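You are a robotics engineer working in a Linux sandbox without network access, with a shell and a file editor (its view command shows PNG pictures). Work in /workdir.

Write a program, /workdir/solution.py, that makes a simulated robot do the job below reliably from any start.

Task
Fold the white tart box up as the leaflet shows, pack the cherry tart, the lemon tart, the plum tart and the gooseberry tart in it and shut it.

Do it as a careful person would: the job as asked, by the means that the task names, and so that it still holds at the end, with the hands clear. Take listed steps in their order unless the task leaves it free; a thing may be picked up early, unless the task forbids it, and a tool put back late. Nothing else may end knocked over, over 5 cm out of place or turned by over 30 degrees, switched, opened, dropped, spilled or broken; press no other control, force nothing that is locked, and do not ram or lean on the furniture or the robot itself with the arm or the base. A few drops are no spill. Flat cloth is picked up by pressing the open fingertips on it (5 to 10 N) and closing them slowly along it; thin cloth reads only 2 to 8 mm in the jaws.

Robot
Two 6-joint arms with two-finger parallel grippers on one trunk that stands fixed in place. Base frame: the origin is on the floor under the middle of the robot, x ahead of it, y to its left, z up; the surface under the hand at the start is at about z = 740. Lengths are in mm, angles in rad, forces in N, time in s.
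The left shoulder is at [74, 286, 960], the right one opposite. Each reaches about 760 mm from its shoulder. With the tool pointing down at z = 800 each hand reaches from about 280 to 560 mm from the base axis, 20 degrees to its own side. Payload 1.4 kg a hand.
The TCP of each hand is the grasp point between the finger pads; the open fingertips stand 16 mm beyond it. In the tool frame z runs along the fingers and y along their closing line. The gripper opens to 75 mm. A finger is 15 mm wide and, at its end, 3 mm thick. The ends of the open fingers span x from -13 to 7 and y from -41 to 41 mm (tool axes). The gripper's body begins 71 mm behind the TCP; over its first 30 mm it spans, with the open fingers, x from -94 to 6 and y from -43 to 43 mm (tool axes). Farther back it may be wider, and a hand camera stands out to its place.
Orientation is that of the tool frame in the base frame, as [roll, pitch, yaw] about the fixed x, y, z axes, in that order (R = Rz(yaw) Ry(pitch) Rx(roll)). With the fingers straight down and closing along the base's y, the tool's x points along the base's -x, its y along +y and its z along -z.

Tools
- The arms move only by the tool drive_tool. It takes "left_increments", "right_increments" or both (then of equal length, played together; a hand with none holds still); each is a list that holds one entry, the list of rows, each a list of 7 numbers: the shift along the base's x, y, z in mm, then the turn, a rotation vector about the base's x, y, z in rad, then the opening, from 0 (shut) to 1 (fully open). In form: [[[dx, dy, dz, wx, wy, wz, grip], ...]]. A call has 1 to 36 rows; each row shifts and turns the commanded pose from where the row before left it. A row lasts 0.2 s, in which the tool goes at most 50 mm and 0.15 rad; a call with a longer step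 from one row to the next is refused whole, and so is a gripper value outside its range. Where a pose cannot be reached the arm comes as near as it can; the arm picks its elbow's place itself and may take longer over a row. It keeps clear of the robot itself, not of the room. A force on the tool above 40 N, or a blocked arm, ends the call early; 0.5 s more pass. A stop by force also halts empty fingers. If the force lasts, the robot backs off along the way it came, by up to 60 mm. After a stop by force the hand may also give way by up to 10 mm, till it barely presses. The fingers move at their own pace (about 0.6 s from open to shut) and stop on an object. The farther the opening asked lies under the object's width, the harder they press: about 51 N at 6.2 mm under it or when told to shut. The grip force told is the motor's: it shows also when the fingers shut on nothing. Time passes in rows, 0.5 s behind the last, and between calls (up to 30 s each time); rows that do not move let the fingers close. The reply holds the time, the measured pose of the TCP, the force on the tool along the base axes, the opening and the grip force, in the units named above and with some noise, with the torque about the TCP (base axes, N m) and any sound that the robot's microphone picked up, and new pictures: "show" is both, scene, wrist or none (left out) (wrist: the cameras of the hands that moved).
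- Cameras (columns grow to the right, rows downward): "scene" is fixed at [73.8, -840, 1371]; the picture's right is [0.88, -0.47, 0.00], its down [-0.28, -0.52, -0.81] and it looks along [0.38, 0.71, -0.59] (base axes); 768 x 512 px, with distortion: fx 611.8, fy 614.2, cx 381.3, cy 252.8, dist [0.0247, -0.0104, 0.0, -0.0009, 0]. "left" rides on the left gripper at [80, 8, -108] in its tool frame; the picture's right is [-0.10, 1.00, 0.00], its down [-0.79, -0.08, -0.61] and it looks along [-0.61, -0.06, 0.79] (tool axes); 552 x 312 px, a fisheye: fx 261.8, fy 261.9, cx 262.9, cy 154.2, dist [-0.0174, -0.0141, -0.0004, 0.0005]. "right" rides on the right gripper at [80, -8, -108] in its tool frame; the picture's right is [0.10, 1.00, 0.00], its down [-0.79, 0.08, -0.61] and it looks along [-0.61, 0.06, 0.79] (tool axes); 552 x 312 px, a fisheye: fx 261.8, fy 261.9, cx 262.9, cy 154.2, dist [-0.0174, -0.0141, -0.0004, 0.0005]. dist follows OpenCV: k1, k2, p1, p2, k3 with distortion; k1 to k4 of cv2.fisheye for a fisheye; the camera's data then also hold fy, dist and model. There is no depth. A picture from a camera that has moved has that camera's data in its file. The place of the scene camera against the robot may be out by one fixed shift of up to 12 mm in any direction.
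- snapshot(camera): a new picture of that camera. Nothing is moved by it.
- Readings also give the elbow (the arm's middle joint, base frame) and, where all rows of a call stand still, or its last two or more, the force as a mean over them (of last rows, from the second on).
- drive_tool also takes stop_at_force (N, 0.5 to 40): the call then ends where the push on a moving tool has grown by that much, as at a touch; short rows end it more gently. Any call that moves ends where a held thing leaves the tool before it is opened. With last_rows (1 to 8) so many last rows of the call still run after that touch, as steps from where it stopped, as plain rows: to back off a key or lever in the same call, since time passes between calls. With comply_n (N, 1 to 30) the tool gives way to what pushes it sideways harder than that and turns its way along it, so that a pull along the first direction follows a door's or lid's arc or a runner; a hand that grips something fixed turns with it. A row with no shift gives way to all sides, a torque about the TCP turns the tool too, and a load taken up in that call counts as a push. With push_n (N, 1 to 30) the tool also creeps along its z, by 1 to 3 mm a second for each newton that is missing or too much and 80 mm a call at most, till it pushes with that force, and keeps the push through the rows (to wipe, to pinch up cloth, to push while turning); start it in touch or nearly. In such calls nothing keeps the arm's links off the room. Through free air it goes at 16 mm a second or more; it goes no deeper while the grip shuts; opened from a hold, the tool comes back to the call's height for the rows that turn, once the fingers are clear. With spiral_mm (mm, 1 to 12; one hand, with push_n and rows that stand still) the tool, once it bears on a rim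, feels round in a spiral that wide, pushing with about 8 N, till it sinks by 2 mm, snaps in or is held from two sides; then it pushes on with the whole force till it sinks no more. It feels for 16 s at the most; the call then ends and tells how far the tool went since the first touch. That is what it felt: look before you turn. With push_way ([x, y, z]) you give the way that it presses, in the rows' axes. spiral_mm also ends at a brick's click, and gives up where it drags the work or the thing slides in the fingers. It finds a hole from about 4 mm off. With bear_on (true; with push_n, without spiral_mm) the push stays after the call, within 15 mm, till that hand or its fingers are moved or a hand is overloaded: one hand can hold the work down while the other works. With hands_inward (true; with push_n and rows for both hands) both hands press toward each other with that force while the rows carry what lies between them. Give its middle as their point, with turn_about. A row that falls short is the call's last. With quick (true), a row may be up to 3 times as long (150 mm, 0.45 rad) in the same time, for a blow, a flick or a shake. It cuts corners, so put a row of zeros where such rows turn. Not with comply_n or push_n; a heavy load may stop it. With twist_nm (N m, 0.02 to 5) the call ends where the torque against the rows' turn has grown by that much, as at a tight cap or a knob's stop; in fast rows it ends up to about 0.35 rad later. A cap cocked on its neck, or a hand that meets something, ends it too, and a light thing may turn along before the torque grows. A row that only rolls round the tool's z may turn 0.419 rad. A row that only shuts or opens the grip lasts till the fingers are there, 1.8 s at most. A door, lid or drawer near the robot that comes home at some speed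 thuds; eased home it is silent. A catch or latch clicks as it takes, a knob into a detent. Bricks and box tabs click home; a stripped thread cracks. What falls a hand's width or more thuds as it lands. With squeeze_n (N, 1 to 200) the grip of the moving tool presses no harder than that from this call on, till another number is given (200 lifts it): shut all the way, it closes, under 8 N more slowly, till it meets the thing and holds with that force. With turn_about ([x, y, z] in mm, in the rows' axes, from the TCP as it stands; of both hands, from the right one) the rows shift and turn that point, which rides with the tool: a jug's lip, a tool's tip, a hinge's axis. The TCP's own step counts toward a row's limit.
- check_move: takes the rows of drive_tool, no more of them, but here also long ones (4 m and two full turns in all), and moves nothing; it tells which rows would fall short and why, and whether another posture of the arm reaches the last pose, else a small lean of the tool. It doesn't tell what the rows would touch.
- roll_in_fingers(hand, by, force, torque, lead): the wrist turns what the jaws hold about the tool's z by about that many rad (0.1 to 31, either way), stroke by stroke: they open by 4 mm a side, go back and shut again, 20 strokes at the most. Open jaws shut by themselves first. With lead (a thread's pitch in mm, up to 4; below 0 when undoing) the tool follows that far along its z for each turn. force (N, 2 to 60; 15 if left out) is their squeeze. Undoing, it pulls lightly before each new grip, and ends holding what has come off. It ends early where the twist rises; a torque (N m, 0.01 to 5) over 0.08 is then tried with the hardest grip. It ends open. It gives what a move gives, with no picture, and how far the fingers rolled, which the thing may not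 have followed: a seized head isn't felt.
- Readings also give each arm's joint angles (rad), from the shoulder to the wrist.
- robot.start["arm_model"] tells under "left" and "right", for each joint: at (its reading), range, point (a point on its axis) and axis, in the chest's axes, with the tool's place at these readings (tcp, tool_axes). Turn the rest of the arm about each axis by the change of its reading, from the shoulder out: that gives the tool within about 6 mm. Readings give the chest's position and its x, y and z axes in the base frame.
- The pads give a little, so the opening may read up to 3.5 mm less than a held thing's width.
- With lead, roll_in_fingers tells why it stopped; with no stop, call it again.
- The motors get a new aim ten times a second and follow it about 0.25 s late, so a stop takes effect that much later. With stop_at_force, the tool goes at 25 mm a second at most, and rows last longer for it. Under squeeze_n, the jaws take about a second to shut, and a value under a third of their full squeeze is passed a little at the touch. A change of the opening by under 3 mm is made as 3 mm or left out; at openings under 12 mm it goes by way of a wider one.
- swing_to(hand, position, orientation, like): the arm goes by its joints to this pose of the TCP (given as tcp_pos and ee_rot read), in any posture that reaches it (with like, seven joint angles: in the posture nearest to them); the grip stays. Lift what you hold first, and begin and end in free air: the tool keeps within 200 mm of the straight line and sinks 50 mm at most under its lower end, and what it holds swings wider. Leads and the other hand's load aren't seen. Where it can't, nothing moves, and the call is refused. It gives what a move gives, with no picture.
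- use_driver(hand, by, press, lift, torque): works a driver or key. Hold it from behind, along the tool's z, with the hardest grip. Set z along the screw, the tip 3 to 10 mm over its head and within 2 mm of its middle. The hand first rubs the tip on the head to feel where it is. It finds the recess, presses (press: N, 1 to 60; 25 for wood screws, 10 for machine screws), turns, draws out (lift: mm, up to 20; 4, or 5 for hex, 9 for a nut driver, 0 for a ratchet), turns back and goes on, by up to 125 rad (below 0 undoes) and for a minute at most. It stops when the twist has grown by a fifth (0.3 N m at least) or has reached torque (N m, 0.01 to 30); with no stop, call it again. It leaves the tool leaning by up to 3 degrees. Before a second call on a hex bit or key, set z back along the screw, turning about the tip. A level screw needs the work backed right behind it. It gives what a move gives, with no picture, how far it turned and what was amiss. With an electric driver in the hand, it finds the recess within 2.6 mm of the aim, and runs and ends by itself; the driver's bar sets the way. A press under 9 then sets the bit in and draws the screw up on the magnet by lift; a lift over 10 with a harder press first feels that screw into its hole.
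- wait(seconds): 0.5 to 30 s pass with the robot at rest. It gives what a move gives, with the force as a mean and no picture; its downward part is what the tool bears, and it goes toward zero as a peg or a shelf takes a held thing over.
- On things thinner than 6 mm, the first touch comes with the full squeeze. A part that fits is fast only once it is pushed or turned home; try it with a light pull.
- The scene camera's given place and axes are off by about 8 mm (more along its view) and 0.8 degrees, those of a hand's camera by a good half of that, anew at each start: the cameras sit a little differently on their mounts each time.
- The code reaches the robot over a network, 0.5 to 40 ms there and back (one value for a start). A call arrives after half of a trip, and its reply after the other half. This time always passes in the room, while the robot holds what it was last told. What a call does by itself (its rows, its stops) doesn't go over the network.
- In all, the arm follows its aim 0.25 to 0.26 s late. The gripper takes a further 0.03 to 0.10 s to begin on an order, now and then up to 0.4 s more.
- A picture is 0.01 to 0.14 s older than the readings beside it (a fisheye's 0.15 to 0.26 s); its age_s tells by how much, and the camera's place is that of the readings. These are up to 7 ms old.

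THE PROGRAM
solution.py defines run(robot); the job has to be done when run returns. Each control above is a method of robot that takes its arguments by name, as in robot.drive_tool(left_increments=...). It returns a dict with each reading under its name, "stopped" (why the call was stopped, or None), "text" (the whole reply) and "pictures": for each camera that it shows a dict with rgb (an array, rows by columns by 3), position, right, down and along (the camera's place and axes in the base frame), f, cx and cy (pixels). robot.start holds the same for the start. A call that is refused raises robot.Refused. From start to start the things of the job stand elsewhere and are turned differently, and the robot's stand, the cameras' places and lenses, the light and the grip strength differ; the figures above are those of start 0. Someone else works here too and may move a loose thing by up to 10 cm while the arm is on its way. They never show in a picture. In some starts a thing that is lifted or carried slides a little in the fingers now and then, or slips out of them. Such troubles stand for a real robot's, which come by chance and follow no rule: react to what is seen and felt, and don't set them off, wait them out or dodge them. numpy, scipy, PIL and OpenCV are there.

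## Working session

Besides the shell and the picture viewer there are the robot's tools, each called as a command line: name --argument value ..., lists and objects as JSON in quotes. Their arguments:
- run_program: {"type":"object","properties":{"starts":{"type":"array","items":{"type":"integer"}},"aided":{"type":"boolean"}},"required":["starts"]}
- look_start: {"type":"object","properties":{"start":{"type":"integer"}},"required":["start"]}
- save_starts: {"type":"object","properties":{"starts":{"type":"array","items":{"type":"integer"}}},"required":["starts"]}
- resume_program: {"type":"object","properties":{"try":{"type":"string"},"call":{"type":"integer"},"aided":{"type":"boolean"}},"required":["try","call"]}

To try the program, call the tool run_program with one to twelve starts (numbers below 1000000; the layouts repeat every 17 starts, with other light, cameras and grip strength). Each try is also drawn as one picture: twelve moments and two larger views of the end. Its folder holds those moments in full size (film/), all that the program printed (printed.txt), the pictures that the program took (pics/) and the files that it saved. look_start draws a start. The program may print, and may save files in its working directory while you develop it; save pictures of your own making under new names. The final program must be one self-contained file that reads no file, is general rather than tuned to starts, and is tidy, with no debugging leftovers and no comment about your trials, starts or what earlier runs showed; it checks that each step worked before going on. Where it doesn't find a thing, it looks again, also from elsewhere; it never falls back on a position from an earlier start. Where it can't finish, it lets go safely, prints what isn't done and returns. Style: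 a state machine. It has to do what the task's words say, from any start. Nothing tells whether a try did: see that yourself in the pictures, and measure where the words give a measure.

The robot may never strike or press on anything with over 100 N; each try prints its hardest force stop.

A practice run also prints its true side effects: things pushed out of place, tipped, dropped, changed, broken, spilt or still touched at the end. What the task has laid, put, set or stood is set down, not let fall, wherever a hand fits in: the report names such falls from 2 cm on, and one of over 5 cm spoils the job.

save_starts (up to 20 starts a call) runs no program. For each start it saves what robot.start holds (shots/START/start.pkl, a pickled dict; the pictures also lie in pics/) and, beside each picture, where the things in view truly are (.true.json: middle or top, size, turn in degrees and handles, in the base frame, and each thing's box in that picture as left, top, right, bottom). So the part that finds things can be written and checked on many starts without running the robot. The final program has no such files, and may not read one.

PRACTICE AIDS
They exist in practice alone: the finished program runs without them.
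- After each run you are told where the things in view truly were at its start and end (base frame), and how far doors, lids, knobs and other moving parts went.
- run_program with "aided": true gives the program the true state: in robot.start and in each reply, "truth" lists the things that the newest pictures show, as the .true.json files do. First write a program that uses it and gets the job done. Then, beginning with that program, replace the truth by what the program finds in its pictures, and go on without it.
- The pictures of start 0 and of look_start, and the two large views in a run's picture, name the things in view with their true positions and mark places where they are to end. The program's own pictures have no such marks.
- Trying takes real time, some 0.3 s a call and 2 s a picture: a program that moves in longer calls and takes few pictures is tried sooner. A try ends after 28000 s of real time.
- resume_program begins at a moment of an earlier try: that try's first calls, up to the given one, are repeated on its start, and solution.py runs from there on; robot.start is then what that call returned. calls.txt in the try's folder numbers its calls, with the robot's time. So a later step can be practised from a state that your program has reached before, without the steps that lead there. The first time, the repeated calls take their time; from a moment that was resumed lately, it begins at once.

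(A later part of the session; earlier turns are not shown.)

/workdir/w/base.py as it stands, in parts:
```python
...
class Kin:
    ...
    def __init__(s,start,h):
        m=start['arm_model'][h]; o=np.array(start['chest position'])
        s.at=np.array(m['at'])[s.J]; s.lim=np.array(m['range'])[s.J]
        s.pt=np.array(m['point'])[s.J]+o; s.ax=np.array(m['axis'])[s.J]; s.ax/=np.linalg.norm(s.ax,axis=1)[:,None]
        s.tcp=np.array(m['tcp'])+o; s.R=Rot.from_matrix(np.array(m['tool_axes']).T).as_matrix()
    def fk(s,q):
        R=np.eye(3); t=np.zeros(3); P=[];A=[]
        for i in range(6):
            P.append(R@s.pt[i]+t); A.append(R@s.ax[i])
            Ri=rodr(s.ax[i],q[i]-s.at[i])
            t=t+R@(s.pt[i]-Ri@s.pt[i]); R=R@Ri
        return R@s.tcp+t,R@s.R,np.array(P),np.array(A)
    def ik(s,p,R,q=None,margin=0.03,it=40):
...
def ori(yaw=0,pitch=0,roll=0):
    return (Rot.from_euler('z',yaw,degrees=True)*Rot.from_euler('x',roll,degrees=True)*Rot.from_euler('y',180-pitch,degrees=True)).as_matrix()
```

```bash
cd /workdir; python3 - <<'E'
import sys; sys.path.insert(0,'/workdir/w')
from dev import *
np.set_printoptions(precision=2)
L=pickle.load(open('runs/006_start14/log.pkl','rb'))
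st=pickle.load(open('shots/14/start.pkl','rb'))
h='left';K=Kin(st,h)
prev=None;E=[];Tq=[]
for i,l in enumerate(L):
    q=np.array(l['r'][h+'_joint angles'])[Kin.J]
    qc,e=K.ik(l['cmd'][h][0],l['cmd'][h][1],q,margin=0)
    p,R,P,A=K.fk(q)
    J=np.vstack([np.cross(A,p-P).T/1000,A.T])
    tau=J.T@np.r_[l['r'][h+'_force'],l['r'][h+'_torque']]
    if prev is not None and (i<22 or 47<i<66): print(i+1,'dq',np.round((qc-prev)*1000).astype(int),'err',np.round((qc-q)*1000).astype(int),'tau',tau,'fkerr',np.round(p-l['r'][h+'_tcp_pos'],1))
    prev=qc
    if i<66:E.append(qc-q);Tq.append(tau)
E=np.array(E);Tq=np.array(Tq)
for j in range(6): print(j,np.polyfit(E[:,j],Tq[:,j],1),np.corrcoef(E[:,j],Tq[:,j])[0,1], np.percentile(E[:47,j]*1000,[2,25,50,75,98]))
E
```

```text
2 dq [ 318  284  124 -792  -93 -895] err [ 5 15  3 -8 -9 -5] tau [ 0.21 -0.24 -0.06  0.05 -0.05  0.02] fkerr [ 0.1 -0.1  0.2]
3 dq [0 0 0 0 0 0] err [ 5 15  3 -8 -9 -7] tau [-0.22 -0.04 -0.03 -0.    0.08 -0.02] fkerr [ 0.1 -0.1  0.2]
4 dq [-37  31 -20  -8 -14 -35] err [ -4  13 -16  -6  -9  -8] tau [-0.06  0.15  0.45  0.31  0.06  0.01] fkerr [-0.3  0.3 -0.4]
5 dq [ 46 -38  31   4  17  43] err [  2 -13   2   1   1   0] tau [-0.13  0.12 -0.2  -0.2  -0.   -0.04] fkerr [ 0.4  0.2 -0.3]
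6 dq [-5  3  1 -4 -2 -5] err [ -2 -10   3  -2   0  -4] tau [-0.17 -0.01 -0.12 -0.09  0.05 -0.03] fkerr [-0.3 -0.2  0.1]
7 dq [-334 -142   51  377 -181    6] err [ -7 -12  -2   5  -8 -11] tau [ 0.28  0.04  0.12  0.06 -0.1   0.04] fkerr [0.4 0.  0.2]
8 dq [  6  47 -84  35   1   7] err [ -2  12 -11   3  -7  -5] tau [ 0.06  0.08  0.55  0.45 -0.02  0.08] fkerr [-0.4 -0.4 -0.5]
9 dq [ -9 -35  75 -38  -1 -10] err [ -6 -13   8  -8  -8 -10] tau [ 0.08 -0.32 -0.81 -0.49 -0.07 -0.02] fkerr [-0.1  0.   0.3]
10 dq [  5 -15  12   2   0   5] err [ -2 -13   6  -3  -8  -5] tau [-0.12 -0.07 -0.08 -0.05  0.04 -0.02] fkerr [0.3 0.2 0.6]
11 dq [ 225  247 -278 -141  218  650] err [  1  16 -24   4   4   3] tau [ 0.29  0.28  0.79  0.56 -0.11  0.05] fkerr [-0.3  0.  -0.2]
12 dq [0 0 0 0 0 0] err [  1  14 -17   4   4   3] tau [ 0.08  0.37  0.7   0.46 -0.03 -0.02] fkerr [ 0.1  0.5 -0. ]
13 dq [ 10 -30  16  13   3  10] err [  2 -13  -1  10   6   5] tau [ 0.06  0.17 -0.11 -0.2  -0.06  0.01] fkerr [ 0.2 -0.5 -0.1]
14 dq [ -8  44 -60  16  -2  -8] err [ -1  13 -12   8   4  -3] tau [ 0.15  0.59  0.95  0.56 -0.02 -0.05] fkerr [ 0.1 -0.1 -0.1]
15 dq [ -6 -12  38 -26  -1  -5] err [-5  1  3 -5  2 -5] tau [ 0.15 -0.3  -0.36 -0.18 -0.07 -0.  ] fkerr [-0.2  0.1 -0.2]
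16 dq [  77  -11  -84   -6  -60 -605] err [  6 -10  -9  -2  -3  -6] tau [ 0.11  0.71  0.87  0.48 -0.04  0.09] fkerr [0.3 0.5 0.3]
17 dq [ 16 -46  48  -3   6  15] err [  4 -14   9  -3   2   4] tau [-0.11 -0.47 -0.82 -0.5   0.06 -0.06] fkerr [0.1 0.3 0. ]
18 dq [-13  29 -26  -2  -5 -12] err [ -5  14 -17  -2  -3  -5] tau [-0.05  0.25  0.55  0.39  0.01  0.04] fkerr [ 0.3 -0.   0.2]
19 dq [ -1  22 -28   6  -1  -1] err [ -5  17 -17   2  -3  -6] tau [-0.22 -0.11  0.35  0.37  0.08  0.05] fkerr [-0.4  0.3  0.1]
20 dq [ 97  13  83  92 183 602] err [ 1 16  1 12  5  6] tau [-0.3   0.38  0.6   0.36  0.1  -0.07] fkerr [-0.1  0.3 -0.4]
21 dq [0 0 0 0 0 0] err [ 1 16  1  9  5  6] tau [-0.05 -0.14 -0.07  0.02  0.03 -0.05] fkerr [ 0.2 -0.1  0.2]
22 dq [-47   6 -37  27  -9 -46] err [ -7  12 -15  10  -4  -5] tau [-0.05  0.37  0.39  0.14  0.03 -0.  ] fkerr [-0.  -0.2  0.1]
49 dq [-10  41 -11 -30   0 -10] err [-15 -11   3   2   7 -12] tau [-0.27 -0.11  0.21  0.25  0.13  0.02] fkerr [ 0.   0.4 -0.2]
50 dq [  0  15   3 -18   0   0] err [-15  -3   6  -9   7 -12] tau [ 0.26 -0.79  0.07  0.42 -0.05  0.08] fkerr [-0.   0.   0.1]
51 dq [  0   9   2 -11   0   0] err [-15   4   7 -19   7 -12] tau [ 0.66 -1.12 -0.49  0.19 -0.24  0.03] fkerr [-0.2  0.1 -0.4]
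52 dq [  0  10   1 -11   0   0] err [-15  14   9 -30   7 -12] tau [ 0.24 -1.47 -0.01  0.7  -0.05  0.14] fkerr [-0.2  0.1 -0.2]
53 dq [  0   9   1 -11   0   0] err [-15  23  10 -41   5 -12] tau [ 0.66 -2.4  -0.68  0.67 -0.16  0.15] fkerr [0.  0.4 0. ]
54 dq [-10  -6 -21  27   0 -10] err [-23  15  -4 -22   9 -18] tau [ 0.84 -0.98  0.12  0.59 -0.37  0.11] fkerr [-0.2 -0.4  0.1]
55 dq [ -9  10 -19   9   0  -9] err [-26  11  -1 -42  18 -20] tau [ 0.53 -1.15  0.15  0.73 -0.19  0.1 ] fkerr [-0.1  0.4 -0.3]
56 dq [ -9  10 -19   9   0  -9] err [-28  12  -6 -51  28 -22] tau [ 0.91 -1.49  0.03  0.78 -0.42  0.14] fkerr [-0.3  0.8 -0.4]
57 dq [ -9  11 -20   9   0  -9] err [-30  13  -6 -65  40 -24] tau [ 1.23 -1.52  0.08  0.88 -0.59  0.19] fkerr [-0.2  0.1 -0.1]
58 dq [ -9  11 -20   9   0  -9] err [-32  13  -7 -78  51 -28] tau [ 1.04 -1.14  0.48  1.02 -0.58  0.22] fkerr [-0.1 -0.1 -0.1]
59 dq [  3 -15   4  11   0   3] err [-29  -2  -3 -67  51 -25] tau [ 0.94 -1.31 -0.42  0.37 -0.5   0.11] fkerr [-0.1  0.  -0.3]
60 dq [  0 -10  -3  12   0   0] err [-18 -12  -3 -26  19 -17] tau [-0.24 -0.24  0.17  0.31  0.15  0.05] fkerr [-0.3  0.7 -0.4]
61 dq [-1 -9 -4 13  0 -1] err [-16 -19  -2 -10  12  -9] tau [ 0.04  0.43  0.68  0.32 -0.1   0.08] fkerr [0.4 0.3 0.4]
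62 dq [ -3 -15 -12  27   0  -3] err [-17 -34  -4  -5  12  -9] tau [ 0.04  0.18  0.29  0.14 -0.06  0.08] fkerr [-0.4  0.6 -0.1]
63 dq [ -5 -10 -17  27   0  -5] err [-17 -30   2   4  11  -9] tau [ 0.13  0.16  0.07 -0.03 -0.11  0.01] fkerr [-0.3 -0.1 -0.2]
64 dq [-11  -6 -33  40   0 -11] err [-17 -26  -2   1  11  -8] tau [ 0.14  0.42  0.38  0.09 -0.14  0.07] fkerr [-0.1 -0.3 -0.1]
65 dq [-13   5 -41  36   0 -13] err [-16 -22   0   2  11  -7] tau [ 0.24  0.28  0.14 -0.05 -0.19  0.05] fkerr [-0.1 -0.1  0.1]
66 dq [-15  15 -45  30   0 -15] err [-17  -7  -8   6   9  -8] tau [ 0.29 -0.13  0.18  0.2  -0.21  0.1 ] fkerr [0.1 0.2 0.3]
0 [-25.74  -0.1 ] -0.6846919030549782 [-10.57  -5.13  -1.74   0.77   5.28]
1 [-11.07  -0.16] -0.2686564297617254 [-22.89 -13.23  -1.33  12.66  16.26]
2 [-33.44   0.01] -0.7197531191206673 [-23.07 -12.42   0.79   4.33  18.25]
3 [-9.17  0.09] -0.48186462864738355 [-10.22  -3.03   0.76   6.51  13.29]
4 [-9.92  0.  ] -0.7509413936054211 [-9.27 -7.09  0.27  4.69  8.51]
5 [-5.74 -0.01] -0.7391047833834629 [-11.97  -5.09  -1.1    3.15   8.15]
```

```bash
cd /workdir; head -8 runs/006_start14/printed.txt | cut -c1-200; python3 - <<'E'
import sys; sys.path.insert(0,'/workdir/w')
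from dev import *
np.set_printoptions(precision=2)
L=pickle.load(open('runs/006_start14/log.pkl','rb'))
st=pickle.load(open('shots/14/start.pkl','rb'))
h='left';K=Kin(st,h)
prev=None;E=[];Tq=[]
for i,l in enumerate(L):
    q=np.array(l['r'][h+'_joint angles'])[Kin.J]
    qc,e=K.ik(l['cmd'][h][0],l['cmd'][h][1],q,margin=0)
    if prev is not None and (22<=i<49): print(i+1,'dq',np.round((qc-prev)*1000).astype(int),'err',np.round((qc-q)*1000).astype(int),l['r']['t'])
    prev=qc
E
```

```text
#1 r tip [  -8.6 -454.6  209.3] err [-2.7  0.7 -0.7] 1deg F [-1.2 -0.  -0.1] op 0.0 
!! unreachable left 7.4027173464651845 [0.7 1.4 0.1 1.5 1.7 0.1]
   >> None ['left hand out of reach, approached as far as the arm can: row 7 (row 7: joint 4 at its end (1 is at the shoulder); short by 7.0 mm and 0.017 rad)']
!! unreachable left 13.687505424875653 [0.7 1.3 0.2 1.5 1.7 0.1]
   >> None ['left hand out of reach, approached as far as the arm can: row 1 (row 1: joint 4 at its end (1 is at the shoulder); short by 9.0 mm and 0.017 rad)']
!! unreachable left 10.84398999969658 [0.7 1.5 0.1 1.5 1.7 0.1]
   >> None ['left hand out of reach, approached as far as the arm can: row 2 (row 2: joint 4 at its end (1 is at the shoulder); short by 4.0 mm and 0.017 rad)']
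!! unreachable left 9.63963669438823 [0.7 1.3 0.2 1.5 1.7 0.1]
23 dq [ 57 -28  64 -33  11  56] err [  0 -15   5  -5   5   5] 28.7
24 dq [-10  23 -38  14  -2 -10] err [-5  8 -9  5  3 -3] 29.7
25 dq [-408   34 -139   32 -101 -207] err [ -2  16 -10   4  -7  -1] 31.4
26 dq [ 12  -7  56 -50   3  12] err [ 3  9  4 -9 -6  4] 32.4
27 dq [-14 -12 -32  45  -4 -13] err [ -4  -3 -15   9  -7  -5] 33.5
28 dq [  2  23 -38  15   1   2] err [ -5  15 -13  10  -9  -3] 34.4
29 dq [ 173 -383  466   78  219  359] err [  2 -17  18   2   5  -1] 36.0
30 dq [0 0 0 0 0 0] err [  2 -17  18   2   5  -1] 36.7
31 dq [ 13  33  12 -42   1  13] err [  1  11  13 -12   6  -1] 37.6
32 dq [-11 -53   2  49  -1 -12] err [ -7 -13   9   1   5 -12] 39.0
33 dq [  1  20 -18  -2   0   1] err [-4  4 -7 -1  5 -8] 39.9
34 dq [  208   887 -1476   582   -97  -117] err [-1 -3  4 -2 -1 -2] 41.9
35 dq [  1   4 -19   0   2   1] err [ 1 -2  5 -2  0  0] 42.6
36 dq [  3  33 -33  24  -5  -5] err [ 0 -1  4 -1  0 -1] 43.5
37 dq [  1   6 -14   7  -5  -7] err [ 1  4 -7  4  1  1] 44.5
38 dq [-294 -543 1146 -794 -379 -618] err [-12 -21   6  -4  -8  -3] 46.0
39 dq [0 0 0 0 0 0] err [ -8 -18  -1   1  -8   1] 46.8
40 dq [  7 -45 101 -58   2   7] err [ -6 -23   8 -10  -6   6] 47.7
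41 dq [  2  37 -90  53   1   2] err [ -3   8 -13   9  -5   8] 48.8
42 dq [-12   8 -10   6  -3 -12] err [-10   9 -21  11  -8   0] 49.8
43 dq [ 94 -32 -10 -39 131 455] err [ -1 -17 -13  -3   8   8] 51.2
44 dq [-12   5 -24  21  -4 -11] err [-10 -13 -23  13   4  -1] 51.9
45 dq [ 13   7  27 -37   5  12] err [-2 -7  2 -3  8  7] 53.1
46 dq [  1 -12  -8  20   0   0] err [ -2 -17  -5  13   9   8] 54.0
47 dq [ 370 -408  616  161  162 -830] err [ -7 -27   5  17   7 -12] 57.3
48 dq [   0  206  125 -331    0    0] err [ -7 -10  14   0   7  -5] 58.7
49 dq [-10  41 -11 -30   0 -10] err [-15 -11   3   2   7 -12] 59.8
```

```bash
cd /workdir; cat > w/dev.py <<'E'
import sys; sys.path.insert(0,'/workdir/w')
from base import *
np.set_printoptions(suppress=True,precision=1,linewidth=200)
H=('left','right')
def rv(R): return cv2.Rodrigues(np.ascontiguousarray(R))[0].ravel() if np.trace(R)>0 else Rot.from_matrix(R).as_rotvec()
def rm(w): return cv2.Rodrigues(np.array(w,float))[0]
def RX(a): return rm([np.radians(a),0,0])
def RY(a): return rm([0,np.radians(a),0])
def RZ(a): return rm([0,0,np.radians(a)])
KJ=np.array([80,80,80,10,10,10.]); FR=np.array([4,13,12,6,6,5])*1e-3
TIP=np.array([0,0,16.])
SH={'right side':'RS','left side':'LS','right front ear':'RFE','left front ear':'LFE','right back ear':'RBE','left back ear':'LBE','front wall':'FW','wall top':'WT','inner wall':'IW','back wall':'BW','lid':'LID','right lid wing':'RW','left lid wing':'LW','lid flap':'FL'}
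class Dev:
    def __init__(s,robot,state=None):
        s.robot=robot; s.r=robot.start; s.T={}; s.n=0; s.log=[]
        st=robot.start if 'arm_model' in robot.start else pickle.load(open('/workdir/shots/0/start.pkl','rb'))
        s.K={h:Kin(st,h) for h in H}
        s.cmd={h:[s.pos(h),s.R(h)] for h in H}
        s.des={h:[s.pos(h),s.R(h),min(1,s.r[h+'_opening']/75),np.zeros(3)] for h in H}
        s.qd={h:s.q(h) for h in H}; s.fr={h:np.zeros(6) for h in H}; s.pt={h:TIP.copy() for h in H}
        if state:
            run,n=state; l=[x for x in pickle.load(open(f'/workdir/runs/{run}/log.pkl','rb')) if x['n']==n][-1]
            for k in ('cmd','des','qd','fr','pt','T','B','o','yaw','n'): setattr(s,k,l[k])
        s.upd(s.r)
    def pos(s,h): return np.array(s.r[h+'_tcp_pos'])
    def R(s,h): return Rot.from_euler('xyz',s.r[h+'_ee_rot']).as_matrix()
    def q(s,h): return np.array(s.r[h+'_joint angles'])[Kin.J]
    def tip(s,h): return s.pos(h)+s.R(h)@s.pt[h]
    def upd(s,r):
        s.r=r; s.seen=[]
        for t in r.get('truth') or []:
            n=t['name'].replace('white tart box','').strip() or 'box'; s.T[n]=t; s.seen.append(n)
    def frame(s):
        y=np.radians(s.T['box']['yaw']-180); s.yaw=(np.degrees(y)+180)%360-180
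        s.B=rm([0,0,y]); c=np.array(s.T['box']['centre'],float); c[2]=740; s.o=c-s.B@[0,1.8,0]
    def W(s,u,v,z): return s.o+s.B@np.array([u,v,z],float)
    def L(s,p): return s.B.T@(p-s.o)
    def ang(s):
        b=s.T['box']
        return '%s y%d t%d '%([int(x) for x in b['centre']],b['yaw'],b['tilt'])+' '.join('%s=%d'%(SH[n],round(s.T[n]['now'])) for n in SH if n in s.seen and abs(s.T[n]['now'])>0.6)
    def jac(s,h,q):
        p,R,P,A=s.K[h].fk(q); return np.cross(A,p+R@s.pt[h]-P).T/1000
    def force(s,h):
        q=s.q(h); qc,_=s.K[h].ik(*s.cmd[h],q,margin=0); w=1/(KJ*FR)
        return -np.linalg.lstsq(s.jac(h,q).T*w[:,None],(qc-q-0.5*s.fr[h])*KJ*w,rcond=None)[0]
    def go(s,left=None,right=None,step=30,rot=0.12,show='none',log=True,comp=1.0,**k):
        """each hand: list of (point, R, grip, force to exert) way points"""
        W={h:w for h,w in (('left',left),('right',right)) if w is not None}
        W={h:(w if isinstance(w,list) else [w]) for h,w in W.items()}
        rows={h:[] for h in W}
        for i in range(max(len(w) for w in W.values())):
            seg={};n=1
            for h,w in W.items():
                t,R,g,F=(tuple(w[min(i,len(w)-1)])+(None,)*3)[:4]; p0,R0,g0,F0=s.des[h]
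                if R is None: R=R0
                if g is None: g=g0
                F=np.zeros(3) if F is None else np.array(F,float)
                t0=p0+R0@s.pt[h]; t=t0 if t is None else np.array(t,float)
                a=rv(R@R0.T); seg[h]=(t0,t,R0,a,g,F0,F)
                n=max(n,int(np.ceil(np.linalg.norm(t-t0)/step)),int(np.ceil(np.linalg.norm(a)/rot)),int(np.ceil(np.linalg.norm(F-F0)/2)))
            for h,(t0,t,R0,a,g,F0,F) in seg.items():
                for j in range(1,n+1):
                    R=rm(a*j/n)@R0; p=t0+(t-t0)*j/n-R@s.pt[h]; f=F0+(F-F0)*j/n
                    q,e=s.K[h].ik(p,R,s.qd[h])
                    s.fr[h]=np.clip(s.fr[h]+(q-s.qd[h])*8,-FR*comp,FR*comp)
                    s.qd[h]=q; s.des[h]=[p,R,g,f]
                    pc,Rc=s.K[h].fk(q+s.fr[h]+s.jac(h,q).T@f/KJ)[:2]
                    rows[h].append([float(x) for x in np.r_[pc-s.cmd[h][0],rv(Rc@s.cmd[h][1].T),g]]); s.cmd[h]=[pc,Rc]
                if e>2: print('!! unreachable',h,e,q)
        N=len(next(iter(rows.values())))
        for a in range(0,N,36):
            r=s.robot.drive_tool(**{h+'_increments':[rows[h][a:a+36]] for h in rows},show=show if a+36>=N else 'none',**k); s.n+=1
            s.upd(r)
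            ex=[l for l in r['text'].split('\n') if not l.startswith(('t:','left_','right_','chest','left joints','right joints','pictures','stops so far','stopped in'))]
            if ex or r['stopped']:
                print('   >>',r['stopped'],ex)
                if r['stopped'] or 'out of reach' in r['text']:
                    for h in W: s.cmd[h]=[s.pos(h),s.R(h)]; s.des[h][:2]=s.cmd[h]; s.des[h][3]=np.zeros(3); s.qd[h]=s.q(h); s.fr[h]=np.zeros(6)
                    break
        s.rec(list(W))
        if log:
            for h in W: s.show(h,show!='none' and h==list(W)[-1])
        return r
    def rec(s,moved):
        import copy
        s.log.append(copy.deepcopy(dict({k:getattr(s,k) for k in ('cmd','des','qd','fr','pt','T','B','o','yaw','n')},r={k:v for k,v in s.r.items() if k not in('pictures','text')},moved=moved)))
        s.save()
    def show(s,h,ang):
        print('#%d %s'%(s.n,h[0]),s.L(s.tip(h)),'e',s.B.T@(s.tip(h)-s.des[h][0]-s.des[h][1]@s.pt[h]),'F',s.B.T@s.force(h),s.ang() if ang else '')
    def save(s): pickle.dump(s.log,open('log.pkl','wb'))
    def touch(s,h,F=3):
        """lower until the reading stops following"""
        for i in range(20):
            t=s.des[h][0]+s.des[h][1]@s.pt[h]
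            s.go(**{h:(t-[0,0,4],)},step=2,log=False)
            if s.tip(h)[2]-(t[2]-4)>F: break
        s.show(h,False); return s.tip(h)[2]-740
E
cat > solution.py <<'E'
import sys; sys.path.insert(0,'/workdir/w')
from dev import *
def run(robot):
    d=Dev(robot); d.frame(); W=d.W; y=d.yaw; B=d.B
    Rr=ori(y+70,25); Rl=B@RY(-12)@ori(-90,0)
    d.pt['left']=np.array([0,-37.5,16])
    d.go(left=(W(-145,40,100),Rl,1),right=(W(50,-100,120),Rr,0))
    d.go(left=(W(-145,40,12),Rl,1),right=(W(50,-100,15),Rr,0))
    z=d.touch('right'); d.go(right=(W(50,-100,z),Rr,0,[0,0,-8]))
    z=d.touch('left')
    d.go(left=(W(-145,40,z+0.5),Rl,1),show='both')
    for u in (-140,-135,-130,-125,-120):
        d.go(left=(W(u,40,z+0.3),Rl,1),step=2,show='both' if u==-120 else 'none')
    for a in (5,10,20,30,45,60,75,90):
        r=40; t=np.radians(a)
        d.go(left=(W(-81.5-r*np.cos(t),40,z+r*np.sin(t)),Rl,1),step=3,show='scene')
    d.go(left=(W(-150,40,60),Rl,1),step=10,show='both')
E
```

```text
(no output)
```

run_program --starts '[14]' --aided true

```text
start 14: the program ran to its end; ended at 31 s after 25 calls; force stops 0; side effects: gk carton back is still touched; picture: runs/007_start14/film.png
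truly, at the start (base frame, mm): white tart box middle [415.0, 49.0, 741.0], turned 170.0 degrees; cherry tart middle [439.0, 442.0, 750.0], turned 147.0 degrees; white tart box inside top [414.0, 47.0, 743.0], turned 170.0 degrees; lemon tart middle [543.0, 374.0, 750.0], turned -117.0 degrees; plum tart middle [332.0, -359.0, 750.0], turned -134.0 degrees; gooseberry tart middle [640.0, -308.0, 750.0], turned 64.0 degrees; white tart box right front ear middle [330.0, 179.0, 741.0], turned to -0.0 degrees (shut 90.0, open 0.0); white tart box wall top middle [440.0, 187.0, 741.0], turned to -0.0 degrees (shut 90.0, open 0.0); white tart box front wall middle [435.0, 159.0, 741.0], turned to -0.0 degrees (shut 90.0, open 0.0); white tart box inner wall middle [445.0, 215.0, 741.0], turned to -0.0 degrees (shut 90.0, open 0.0); white tart box right lid wing middle [279.0, -153.0, 741.0], turned to 0.0 degrees (shut 90.0, open 0.0); white tart box right side middle [309.0, 68.0, 741.0], turned to -0.0 degrees (shut 90.0, open 0.0); white tart box right back ear middle [289.0, -42.0, 741.0], turned to 0.0 degrees (shut 90.0, open 0.0); white tart box lid middle [375.0, -167.0, 741.0], turned to 0.0 degrees (shut 90.0, open 0.0); white tart box back wall middle [394.0, -62.0, 741.0], turned to -0.0 degrees (shut 90.0, open 0.0); white tart box lid flap middle [356.0, -268.0, 741.0], turned to 0.0 degrees (shut 90.0, open 0.0)
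truly, at the end (base frame, mm): white tart box middle [415.0, 49.0, 742.0], turned 170.0 degrees; cherry tart middle [439.0, 442.0, 750.0], turned 147.0 degrees; white tart box inside top [414.0, 47.0, 743.0], turned 170.0 degrees; plum tart middle [332.0, -359.0, 750.0], turned -134.0 degrees; gooseberry tart middle [640.0, -308.0, 750.0], turned 64.0 degrees; white tart box back wall middle [394.0, -62.0, 741.0], turned to -0.0 degrees (shut 90.0, open 0.0); white tart box left back ear middle [500.0, -81.0, 742.0], turned to 0.0 degrees (shut 90.0, open 0.0); white tart box right side middle [309.0, 68.0, 742.0], turned to 0.1 degrees (shut 90.0, open 0.0); white tart box right front ear middle [330.0, 179.0, 742.0], turned to -0.0 degrees (shut 90.0, open 0.0); white tart box lid middle [375.0, -167.0, 741.0], turned to 0.0 degrees (shut 90.0, open 0.0); white tart box left lid wing middle [469.0, -188.0, 741.0], turned to 0.0 degrees (shut 90.0, open 0.0); white tart box left side middle [520.0, 29.0, 741.0], turned to 0.0 degrees (shut 90.0, open 0.0); white tart box right back ear middle [289.0, -42.0, 742.0], turned to 0.0 degrees (shut 90.0, open 0.0); white tart box front wall middle [435.0, 159.0, 742.0], turned to -0.0 degrees (shut 90.0, open 0.0); white tart box wall top middle [440.0, 187.0, 742.0], turned to -0.0 degrees (shut 90.0, open 0.0); white tart box right lid wing middle [279.0, -153.0, 742.0], turned to 0.0 degrees (shut 90.0, open 0.0)
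truly, parts that move: white tart box right front ear turns from 90 (shut) to 0 (open) degrees: -0 at the start, -0 to -0 on the way, -0 at the end; white tart box wall top turns from 90 (shut) to 0 (open) degrees: -0 at the start, -0 to -0 on the way, -0 at the end; white tart box front wall turns from 90 (shut) to 0 (open) degrees: -0 at the start, -0 to -0 on the way, -0 at the end; white tart box inner wall turns from 90 (shut) to 0 (open) degrees: -0 at the start, -0 to -0 on the way, -0 at the end; white tart box right lid wing turns from 90 (shut) to 0 (open) degrees: 0 at the start, 0 to 0 on the way, 0 at the end; white tart box right side turns from 90 (shut) to 0 (open) degrees: -0 at the start, -0 to 0.1 on the way, 0.1 at the end; white tart box right back ear turns from 90 (shut) to 0 (open) degrees: 0 at the start, 0 to 0 on the way, 0 at the end; white tart box lid turns from 90 (shut) to 0 (open) degrees: 0 at the start, 0 to 0 on the way, 0 at the end
#1 l [-146.5   41.5   99.6] e [-1.5  1.5 -0.4] F [-0.1  0.2 -1.7] 
#1 r [  48.4 -102.7  116.7] e [-1.6 -2.7 -3.3] F [-0.2 -0.5  0.1] 
#2 l [-148.9   42.5   11.5] e [-3.9  2.5 -0.5] F [-0.3 -0.1  1.3] 
#2 r [  48.7 -101.8   14.2] e [-1.3 -1.8 -0.8] F [-0.3 -0.7  1.3] 
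#5 r [  48.6 -102.3    7.4] e [-1.4 -2.3  4.4] F [-1.  -1.6  4. ] 
#6 r [  47.6 -102.8    6.8] e [-2.4 -2.8 -0.5] F [ 0.1 -0.   6.9] 
#10 l [-148.5   42.2    0.7] e [-3.5  2.2  4.7] F [-1.3 -0.4  6.3] 
#11 l [-145.4   40.6    3.2] e [-0.4  0.6  2.1] F [-0.4  0.3  0.2] [415, 49, 741] y170 t0 
#12 l [-141.7   40.7    1. ] e [-1.7  0.7  0. ] F [-0.3 -0.1  2. ] 
#13 l [-141.4   41.     1.1] e [-6.4  1.   0.2] F [-0.9 -0.6  3.1] 
#14 l [-136.5   41.1    1.1] e [-6.5  1.1  0.1] F [-1.1 -0.3  1.4] 
#15 l [-135.2   41.1    1.1] e [-10.2   1.1   0.1] F [-1.6 -0.6  2.8] 
#16 l [-133.2   41.2    0.7] e [-13.2   1.2  -0.2] F [-2.1 -0.8  3.9] [415, 49, 742] y170 t0 
#17 l [-129.7   39.8    3. ] e [-8.3 -0.2 -1.1] F [-1.  -0.4  0.6] [415, 49, 742] y170 t0 
#18 l [-124.5   39.2    7.8] e [-3.6 -0.8  0.2] F [-0.3 -0.2 -1.3] [415, 49, 742] y170 t0 
#19 l [-119.8   37.2   13.4] e [-0.7 -2.8 -0.9] F [ 0.3 -0.4 -2.1] [415, 49, 742] y170 t0 
#20 l [-116.1   36.7   19.7] e [ 0.  -3.3 -1. ] F [ 0.2 -0.5 -1.4] [415, 49, 742] y170 t0 
#21 l [-109.6   37.6   27.9] e [ 0.2 -2.4 -1. ] F [ 0.3 -0.3 -1.8] [415, 49, 742] y170 t0 
#22 l [-102.    36.8   35. ] e [-0.5 -3.2 -0.2] F [-0.1 -0.7  1.3] [415, 49, 742] y170 t0 
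#23 l [-92.2  38.3  38.6] e [-0.3 -1.7 -0.6] F [ 0.  -0.5  1. ] [415, 49, 742] y170 t0 
#24 l [-82.9  38.3  39.9] e [-1.4 -1.7 -0.7] F [-0.  -0.6  1.5] [415, 49, 742] y170 t0 
#25 l [-151.5   40.2   59.6] e [-1.5  0.2 -0.4] F [ 0.  -0.  -1.2] [415, 49, 742] y170 t0
```

```bash
cd /workdir/runs/007_start14/pics; ls *left.png; python3 - <<'E'
from PIL import Image
import glob
f=sorted(glob.glob('*left.png'))
W=Image.new('RGB',(1500,700))
W.paste(Image.open(f[1]).crop((120,70,270,210)).resize((750,700),Image.LANCZOS),(0,0))
W.paste(Image.open(f[2]).crop((120,70,270,210)).resize((750,700),Image.LANCZOS),(750,0))
W.save('/workdir/w/m.png')
E
```

```text
000_left.png
013_left.png
018_left.png
027_left.png
```

View /workdir/w/m.png

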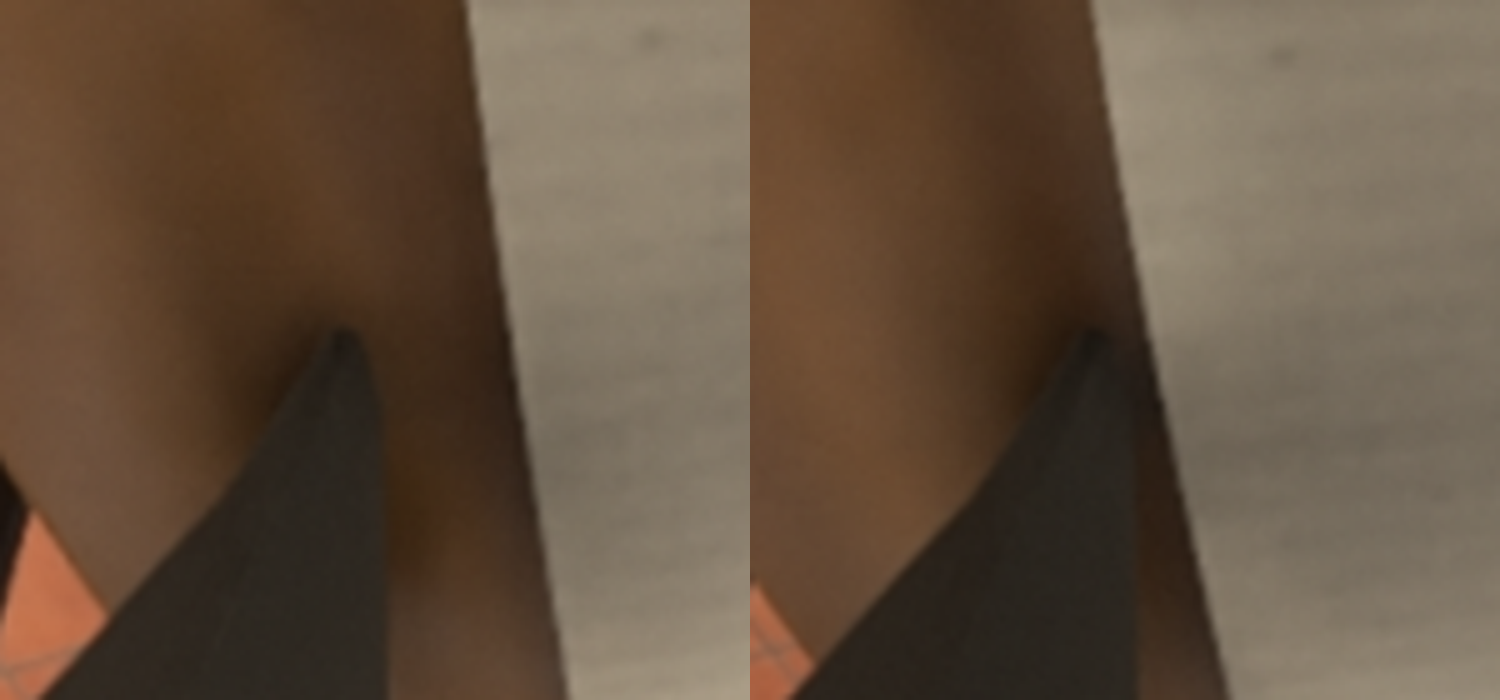

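```bash
cd /workdir; cat > solution.py <<'E'
import sys; sys.path.insert(0,'/workdir/w')
from dev import *
def run(robot):
    d=Dev(robot,('007_start14',16)); W=d.W; y=d.yaw; B=d.B
    z=0.7; Rl=None
    for f in (3,4,5,6):
        d.go(left=(W(-131,40,z),Rl,1,B@[f,0,0]),step=2,show='wrist' if f==6 else 'none')
    for a in (2,4,6,10,15,20,30,45,60,75,90):
        r=49.5; t=np.radians(a); f=5 if a<20 else 2
        d.go(left=(W(-81.5-r*np.cos(t),40,z+r*np.sin(t)),Rl,1,B@[f*np.cos(t),0,-f*np.sin(t)]),step=3,show='both' if a in(6,45) else 'scene')
    d.go(left=(W(-150,40,60),Rl,1),step=10,show='both')
E
```

```text
(no output)
```

resume_program --try "007_start14" --call 16 --aided true

```text
start 14: the program ran to its end; ended at 38 s after 16 calls; force stops 0; side effects: gk carton back is still touched; picture: runs/008_start14/film.png
truly, at the start (base frame, mm): white tart box middle [415.0, 49.0, 741.0], turned 170.0 degrees; cherry tart middle [439.0, 442.0, 750.0], turned 147.0 degrees; white tart box inside top [414.0, 47.0, 743.0], turned 170.0 degrees; lemon tart middle [543.0, 374.0, 750.0], turned -117.0 degrees; plum tart middle [332.0, -359.0, 750.0], turned -134.0 degrees; gooseberry tart middle [640.0, -308.0, 750.0], turned 64.0 degrees; white tart box right front ear middle [330.0, 179.0, 741.0], turned to -0.0 degrees (shut 90.0, open 0.0); white tart box wall top middle [440.0, 187.0, 741.0], turned to -0.0 degrees (shut 90.0, open 0.0); white tart box front wall middle [435.0, 159.0, 741.0], turned to -0.0 degrees (shut 90.0, open 0.0); white tart box inner wall middle [445.0, 215.0, 741.0], turned to -0.0 degrees (shut 90.0, open 0.0); white tart box right lid wing middle [279.0, -153.0, 741.0], turned to 0.0 degrees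 (shut 90.0, open 0.0); white tart box right side middle [309.0, 68.0, 741.0], turned to -0.0 degrees (shut 90.0, open 0.0); white tart box right back ear middle [289.0, -42.0, 741.0], turned to 0.0 degrees (shut 90.0, open 0.0); white tart box lid middle [375.0, -167.0, 741.0], turned to 0.0 degrees (shut 90.0, open 0.0); white tart box back wall middle [394.0, -62.0, 741.0], turned to -0.0 degrees (shut 90.0, open 0.0); white tart box lid flap middle [356.0, -268.0, 741.0], turned to 0.0 degrees (shut 90.0, open 0.0)
truly, at the end (base frame, mm): white tart box middle [433.0, 49.0, 742.0], turned 162.0 degrees; cherry tart middle [439.0, 442.0, 750.0], turned 147.0 degrees; white tart box inside top [432.0, 48.0, 743.0], turned 162.0 degrees; plum tart middle [332.0, -359.0, 750.0], turned -134.0 degrees; gooseberry tart middle [640.0, -308.0, 750.0], turned 64.0 degrees; white tart box back wall middle [398.0, -58.0, 741.0], turned to -0.0 degrees (shut 90.0, open 0.0); white tart box left back ear middle [500.0, -90.0, 742.0], turned to 0.0 degrees (shut 90.0, open 0.0); white tart box right side middle [331.0, 82.0, 742.0], turned to -0.0 degrees (shut 90.0, open 0.0); white tart box lid middle [366.0, -159.0, 741.0], turned to 0.0 degrees (shut 90.0, open 0.0); white tart box left lid wing middle [457.0, -192.0, 742.0], turned to 0.0 degrees (shut 90.0, open 0.0); white tart box right front ear middle [365.0, 189.0, 742.0], turned to 0.0 degrees (shut 90.0, open 0.0); white tart box left side middle [535.0, 17.0, 742.0], turned to 0.0 degrees (shut 90.0, open 0.0); white tart box right back ear middle [297.0, -24.0, 742.0], turned to 0.0 degrees (shut 90.0, open 0.0); white tart box right lid wing middle [272.0, -133.0, 742.0], turned to 0.0 degrees (shut 90.0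, open 0.0); white tart box front wall middle [467.0, 156.0, 742.0], turned to -0.0 degrees (shut 90.0, open 0.0); white tart box wall top middle [476.0, 184.0, 742.0], turned to 0.0 degrees (shut 90.0, open 0.0)
truly, parts that move: white tart box right front ear turns from 90 (shut) to 0 (open) degrees: -0 at the start, -0 to -0 on the way, 0 at the end; white tart box wall top turns from 90 (shut) to 0 (open) degrees: -0 at the start, -0 to -0 on the way, 0 at the end; white tart box front wall turns from 90 (shut) to 0 (open) degrees: -0 at the start, -0 to -0 on the way, -0 at the end; white tart box inner wall turns from 90 (shut) to 0 (open) degrees: -0 at the start, -0 to -0 on the way, -0 at the end; white tart box right lid wing turns from 90 (shut) to 0 (open) degrees: 0 at the start, 0 to 0 on the way, 0 at the end; white tart box right side turns from 90 (shut) to 0 (open) degrees: -0 at the start, -0 to -0 on the way, -0 at the end; white tart box right back ear turns from 90 (shut) to 0 (open) degrees: 0 at the start, 0 to 0 on the way, 0 at the end; white tart box lid turns from 90 (shut) to 0 (open) degrees: 0 at the start, 0 to 0 on the way, 0 at the end
#17 l [-126.3   41.2    1.6] e [4.7 1.2 0.9] F [-2.2  0.6 -0.8] 
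#18 l [-124.4   42.4    2. ] e [6.6 2.4 1.3] F [-2.5  0.7 -0.7] 
#19 l [-116.1   40.6    2.7] e [14.9  0.6  2. ] F [-2.2  0.8 -1. ] 
#20 l [-99.4  31.5   6.7] e [31.6 -8.5  6. ] F [-1.3  0.  -1. ] [433, 49, 742] y162 t0 
#21 l [-96.5  29.2   9.7] e [ 34.5 -10.8   7.3] F [ 0.4 -0.  -1.6] [433, 49, 742] y162 t0 
#22 l [-93.5  27.7  12.3] e [ 37.3 -12.3   8.1] F [ 0.4 -0.1 -1.3] [433, 49, 742] y162 t0 
#23 l [-91.5  26.3  14.6] e [ 39.2 -13.7   8.7] F [ 0.3 -0.3 -0.5] [433, 49, 742] y162 t0 
#24 l [-91.   27.2  18.2] e [ 39.2 -12.8   8.9] F [-0.  -0.3  0.6] [433, 49, 742] y162 t0 
#25 l [-90.9  27.5  21.1] e [ 38.4 -12.5   7.6] F [ 0.6 -0.2 -0.7] [433, 49, 742] y162 t0 
#26 l [-111.4   35.    21.3] e [16.6 -5.   3.7] F [0.1 0.2 0.2] [433, 49, 742] y162 t0 
#27 l [-111.6   35.3   26.5] e [12.7 -4.7  1.1] F [ 0.5 -0.1 -0.4] [433, 49, 742] y162 t0 
#28 l [-107.4   35.8   35.4] e [ 9.1 -4.2 -0.3] F [ 0.1 -0.2 -0.8] [433, 49, 742] y162 t0 
#29 l [-101.5   37.3   40.4] e [ 4.8 -2.7 -3.2] F [ 0.2 -0.5  1.7] [433, 49, 742] y162 t0 
#30 l [-93.2  37.8  44.7] e [ 1.1 -2.2 -3.8] F [-0.1 -0.4  1.3] [433, 49, 742] y162 t0 
#31 l [-84.6  39.1  45.7] e [-3.1 -0.9 -4.5] F [-0.1 -0.3  2.3] [433, 49, 742] y162 t0 
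#32 l [-150.7   40.3   58.8] e [-0.7  0.3 -1.2] F [-0.1  0.2 -1.7] [433, 49, 742] y162 t0
```

```bash
cd /workdir; cat > solution.py <<'E'
import sys; sys.path.insert(0,'/workdir/w')
from dev import *
def run(robot):
    d=Dev(robot); d.frame(); W=d.W; y=d.yaw; B=d.B
    Rr=ori(y+20,12); Rl=B@RY(-12)@ori(-90,0)
    d.pt['left']=np.array([0,-37.5,16]); v=20
    d.go(left=(W(-145,v,100),Rl,1),right=(W(70,-30,120),Rr,1))
    d.go(left=(W(-142,v,8),Rl,1),right=(W(70,-30,12),Rr,1))
    z=d.touch('right'); d.go(right=(W(70,-30,z),Rr,1,[0,0,-14]))
    z=d.touch('left')
    for f in (1,2,3,4,5):
        d.go(left=(W(-131,v,z),Rl,1,B@[f,0,-0.5]),step=2,show='both' if f==5 else 'none')
    for a in (2,4,6,10,15,20,30,45,60,75,90):
        r=49.5; t=np.radians(a); f=5 if a<20 else 2
        d.go(left=(W(-81.5-r*np.cos(t),v,z+r*np.sin(t)),Rl,1,B@[f*np.cos(t),0,-f*np.sin(t)]),step=3,show='both' if a in(6,45) else 'scene')
    d.go(left=(W(-150,v,60),Rl,1),step=10,show='both')
E
```

```text
(no output)
```

run_program --starts '[14]' --aided true

```text
start 14: the program ran to its end; ended at 32 s after 26 calls; force stops 0; side effects: gk carton is still touched; picture: runs/009_start14/film.png
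truly, at the start (base frame, mm): white tart box middle [415.0, 49.0, 741.0], turned 170.0 degrees; cherry tart middle [439.0, 442.0, 750.0], turned 147.0 degrees; white tart box inside top [414.0, 47.0, 743.0], turned 170.0 degrees; lemon tart middle [543.0, 374.0, 750.0], turned -117.0 degrees; plum tart middle [332.0, -359.0, 750.0], turned -134.0 degrees; gooseberry tart middle [640.0, -308.0, 750.0], turned 64.0 degrees; white tart box right front ear middle [330.0, 179.0, 741.0], turned to -0.0 degrees (shut 90.0, open 0.0); white tart box wall top middle [440.0, 187.0, 741.0], turned to -0.0 degrees (shut 90.0, open 0.0); white tart box front wall middle [435.0, 159.0, 741.0], turned to -0.0 degrees (shut 90.0, open 0.0); white tart box inner wall middle [445.0, 215.0, 741.0], turned to -0.0 degrees (shut 90.0, open 0.0); white tart box right lid wing middle [279.0, -153.0, 741.0], turned to 0.0 degrees (shut 90.0, open 0.0); white tart box right side middle [309.0, 68.0, 741.0], turned to -0.0 degrees (shut 90.0, open 0.0); white tart box right back ear middle [289.0, -42.0, 741.0], turned to 0.0 degrees (shut 90.0, open 0.0); white tart box lid middle [375.0, -167.0, 741.0], turned to 0.0 degrees (shut 90.0, open 0.0); white tart box back wall middle [394.0, -62.0, 741.0], turned to -0.0 degrees (shut 90.0, open 0.0); white tart box lid flap middle [356.0, -268.0, 741.0], turned to 0.0 degrees (shut 90.0, open 0.0)
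truly, at the end (base frame, mm): white tart box middle [415.0, 49.0, 741.0], turned 170.0 degrees; cherry tart middle [439.0, 442.0, 750.0], turned 147.0 degrees; white tart box inside top [415.0, 47.0, 743.0], turned 170.0 degrees; lemon tart middle [543.0, 374.0, 750.0], turned -117.0 degrees; plum tart middle [332.0, -359.0, 750.0], turned -134.0 degrees; gooseberry tart middle [640.0, -308.0, 750.0], turned 64.0 degrees; white tart box left side middle [520.0, 29.0, 742.0], turned to 0.1 degrees (shut 90.0, open 0.0); white tart box right side middle [309.0, 68.0, 742.0], turned to 0.6 degrees (shut 90.0, open 0.0); white tart box left back ear middle [500.0, -81.0, 742.0], turned to 0.0 degrees (shut 90.0, open 0.0); white tart box back wall middle [395.0, -62.0, 741.0], turned to 0.0 degrees (shut 90.0, open 0.0); white tart box right front ear middle [330.0, 179.0, 742.0], turned to 0.0 degrees (shut 90.0, open 0.0); white tart box left front ear middle [540.0, 140.0, 742.0], turned to 0.0 degrees (shut 90.0, open 0.0); white tart box right back ear middle [289.0, -42.0, 742.0], turned to 0.0 degrees (shut 90.0, open 0.0); white tart box front wall middle [435.0, 159.0, 742.0], turned to 0.0 degrees (shut 90.0, open 0.0); white tart box left lid wing middle [470.0, -188.0, 742.0], turned to 0.0 degrees (shut 90.0, open 0.0); white tart box wall top middle [440.0, 187.0, 742.0], turned to -0.0 degrees (shut 90.0, open 0.0)
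truly, parts that move: white tart box right front ear turns from 90 (shut) to 0 (open) degrees: -0 at the start, -0 to -0 on the way, 0 at the end; white tart box wall top turns from 90 (shut) to 0 (open) degrees: -0 at the start, -0 to -0 on the way, -0 at the end; white tart box front wall turns from 90 (shut) to 0 (open) degrees: -0 at the start, -0 to -0 on the way, 0 at the end; white tart box inner wall turns from 90 (shut) to 0 (open) degrees: -0 at the start, -0 to -0 on the way, -0 at the end; white tart box right lid wing turns from 90 (shut) to 0 (open) degrees: 0 at the start, 0 to 0 on the way, 0 at the end; white tart box right side turns from 90 (shut) to 0 (open) degrees: -0 at the start, -0 to 5.4 on the way, 0.6 at the end; white tart box right back ear turns from 90 (shut) to 0 (open) degrees: 0 at the start, 0 to 0 on the way, 0 at the end; white tart box lid turns from 90 (shut) to 0 (open) degrees: 0 at the start, 0 to 0 on the way, 0 at the end
#1 l [-145.8   21.3  100.8] e [-0.8  1.3  0.8] F [-0.2  0.2 -0.6] 
#1 r [ 71.8 -29.3 120.3] e [1.8 0.7 0.3] F [-0.7 -0.6  1.5] 
#2 l [-145.3   22.4    7.2] e [-3.3  2.4 -0.8] F [-0.3 -0.4  2.2] 
#2 r [ 70.4 -28.6  15.6] e [0.4 1.4 3.6] F [-0.2 -0.   2.2] 
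#5 r [ 69.  -30.    6.6] e [-1.   0.   6.6] F [-0.6 -0.4  3.4] 
#6 r [ 67.8 -30.4   4.7] e [-2.2 -0.4 -1.9] F [ 0.2  0.4 11.9] 
#9 l [-145.6   22.5    1. ] e [-3.6  2.5  5. ] F [-1.3 -0.5  6.4] 
#10 l [-135.8   20.5    1.2] e [-4.8  0.5  0.2] F [-2.1 -0.2  1.7] 
#11 l [-128.8   18.7    1.7] e [ 2.2 -1.3  0.8] F [-2.  -0.1  1.1] 
#12 l [-128.5   18.6    1.8] e [ 2.5 -1.4  0.9] F [-3.  -0.1  1.1] 
#13 l [-128.3   18.9    1.5] e [ 2.7 -1.1  0.6] F [-4.  -0.   1.4] 
#14 l [-127.9   18.8    1.7] e [ 3.1 -1.2  0.7] F [-4.9 -0.   1. ] [415, 49, 741] y170 t0 
#15 l [-127.8   18.4    2.2] e [ 3.2 -1.6 -0.5] F [-4.5  0.3 -2.1] [415, 49, 741] y170 t0 
#16 l [-127.5   18.3    2.9] e [ 3.4 -1.7 -1.5] F [-4.4  0.3 -2.3] [415, 49, 741] y170 t0 RS=1
#17 l [-127.2   18.4    5.1] e [ 3.5 -1.6 -1.1] F [-4.3  0.2 -1.9] [415, 49, 741] y170 t0 RS=3
#18 l [-127.1   18.5    6.7] e [ 3.1 -1.5 -2.9] F [-4.   0.2 -2.6] [415, 49, 742] y170 t0 RS=5
#19 l [-107.    13.8   17.6] e [22.3 -6.2  3.8] F [-1.3  0.3 -2.1] [415, 49, 741] y170 t0 
#20 l [-112.9   16.7   18.7] e [15.1 -3.3  0.8] F [ 0.9  0.5 -3.1] [415, 49, 741] y170 t0 
#21 l [-111.1   16.1   25.7] e [13.3 -3.9 -0. ] F [ 0.8  0.2 -2.1] [415, 49, 741] y170 t0 
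#22 l [-110.    18.4   33.6] e [ 6.5 -1.6 -2.4] F [ 0.3  0.2 -1.5] [415, 49, 741] y170 t0 
#23 l [-106.9   23.3   39.6] e [-0.6  3.3 -4.2] F [-0.2  0.3  0.4] [415, 49, 741] y170 t0 
#24 l [-99.   22.5  43.8] e [-4.6  2.5 -4.9] F [-0.1 -0.2  1.3] [415, 49, 741] y170 t0 
#25 l [-98.9  22.5  43.8] e [-17.4   2.5  -6.6] F [ 0.5 -1.7  4.4] [415, 49, 741] y170 t0 
#26 l [-160.4   18.8   58.7] e [-10.4  -1.2  -1.3] F [-0.2 -1.8  4.5] [415, 49, 741] y170 t0
```

```bash
cd /workdir; cat > solution.py <<'E'
import sys; sys.path.insert(0,'/workdir/w')
from dev import *
def run(robot):
    d=Dev(robot,('009_start14',14)); W=d.W; y=d.yaw; B=d.B
    z=1.0; v=20; r=46.5
    d.go(right=(None,None,1,[0,0,-20]))
    def P(a,tilt,f,p=1.5,r=r):
        t=np.radians(a)
        return (W(-81.5-r*np.cos(t),v,z+r*np.sin(t)),B@RY(-tilt)@ori(-90,0),1,B@[f*np.cos(t)+p*np.sin(t),0,-f*np.sin(t)+p*np.cos(t)])
    d.go(left=P(0,12,8,0),show='both')
    for a,tl in ((8,14),(16,18),(25,20),(35,20),(45,20)):
        d.go(left=P(a,tl,8),step=3,show='both')
    for a,tl in ((55,20),(70,20)):
        d.go(left=P(a,tl,3),step=3,show='both')
    d.go(left=(W(-150,v,40),None,1),step=10,show='both')
    d.go(left=(W(-150,v,40),None,1),step=10,show='both')
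E
```

```text
(no output)
```

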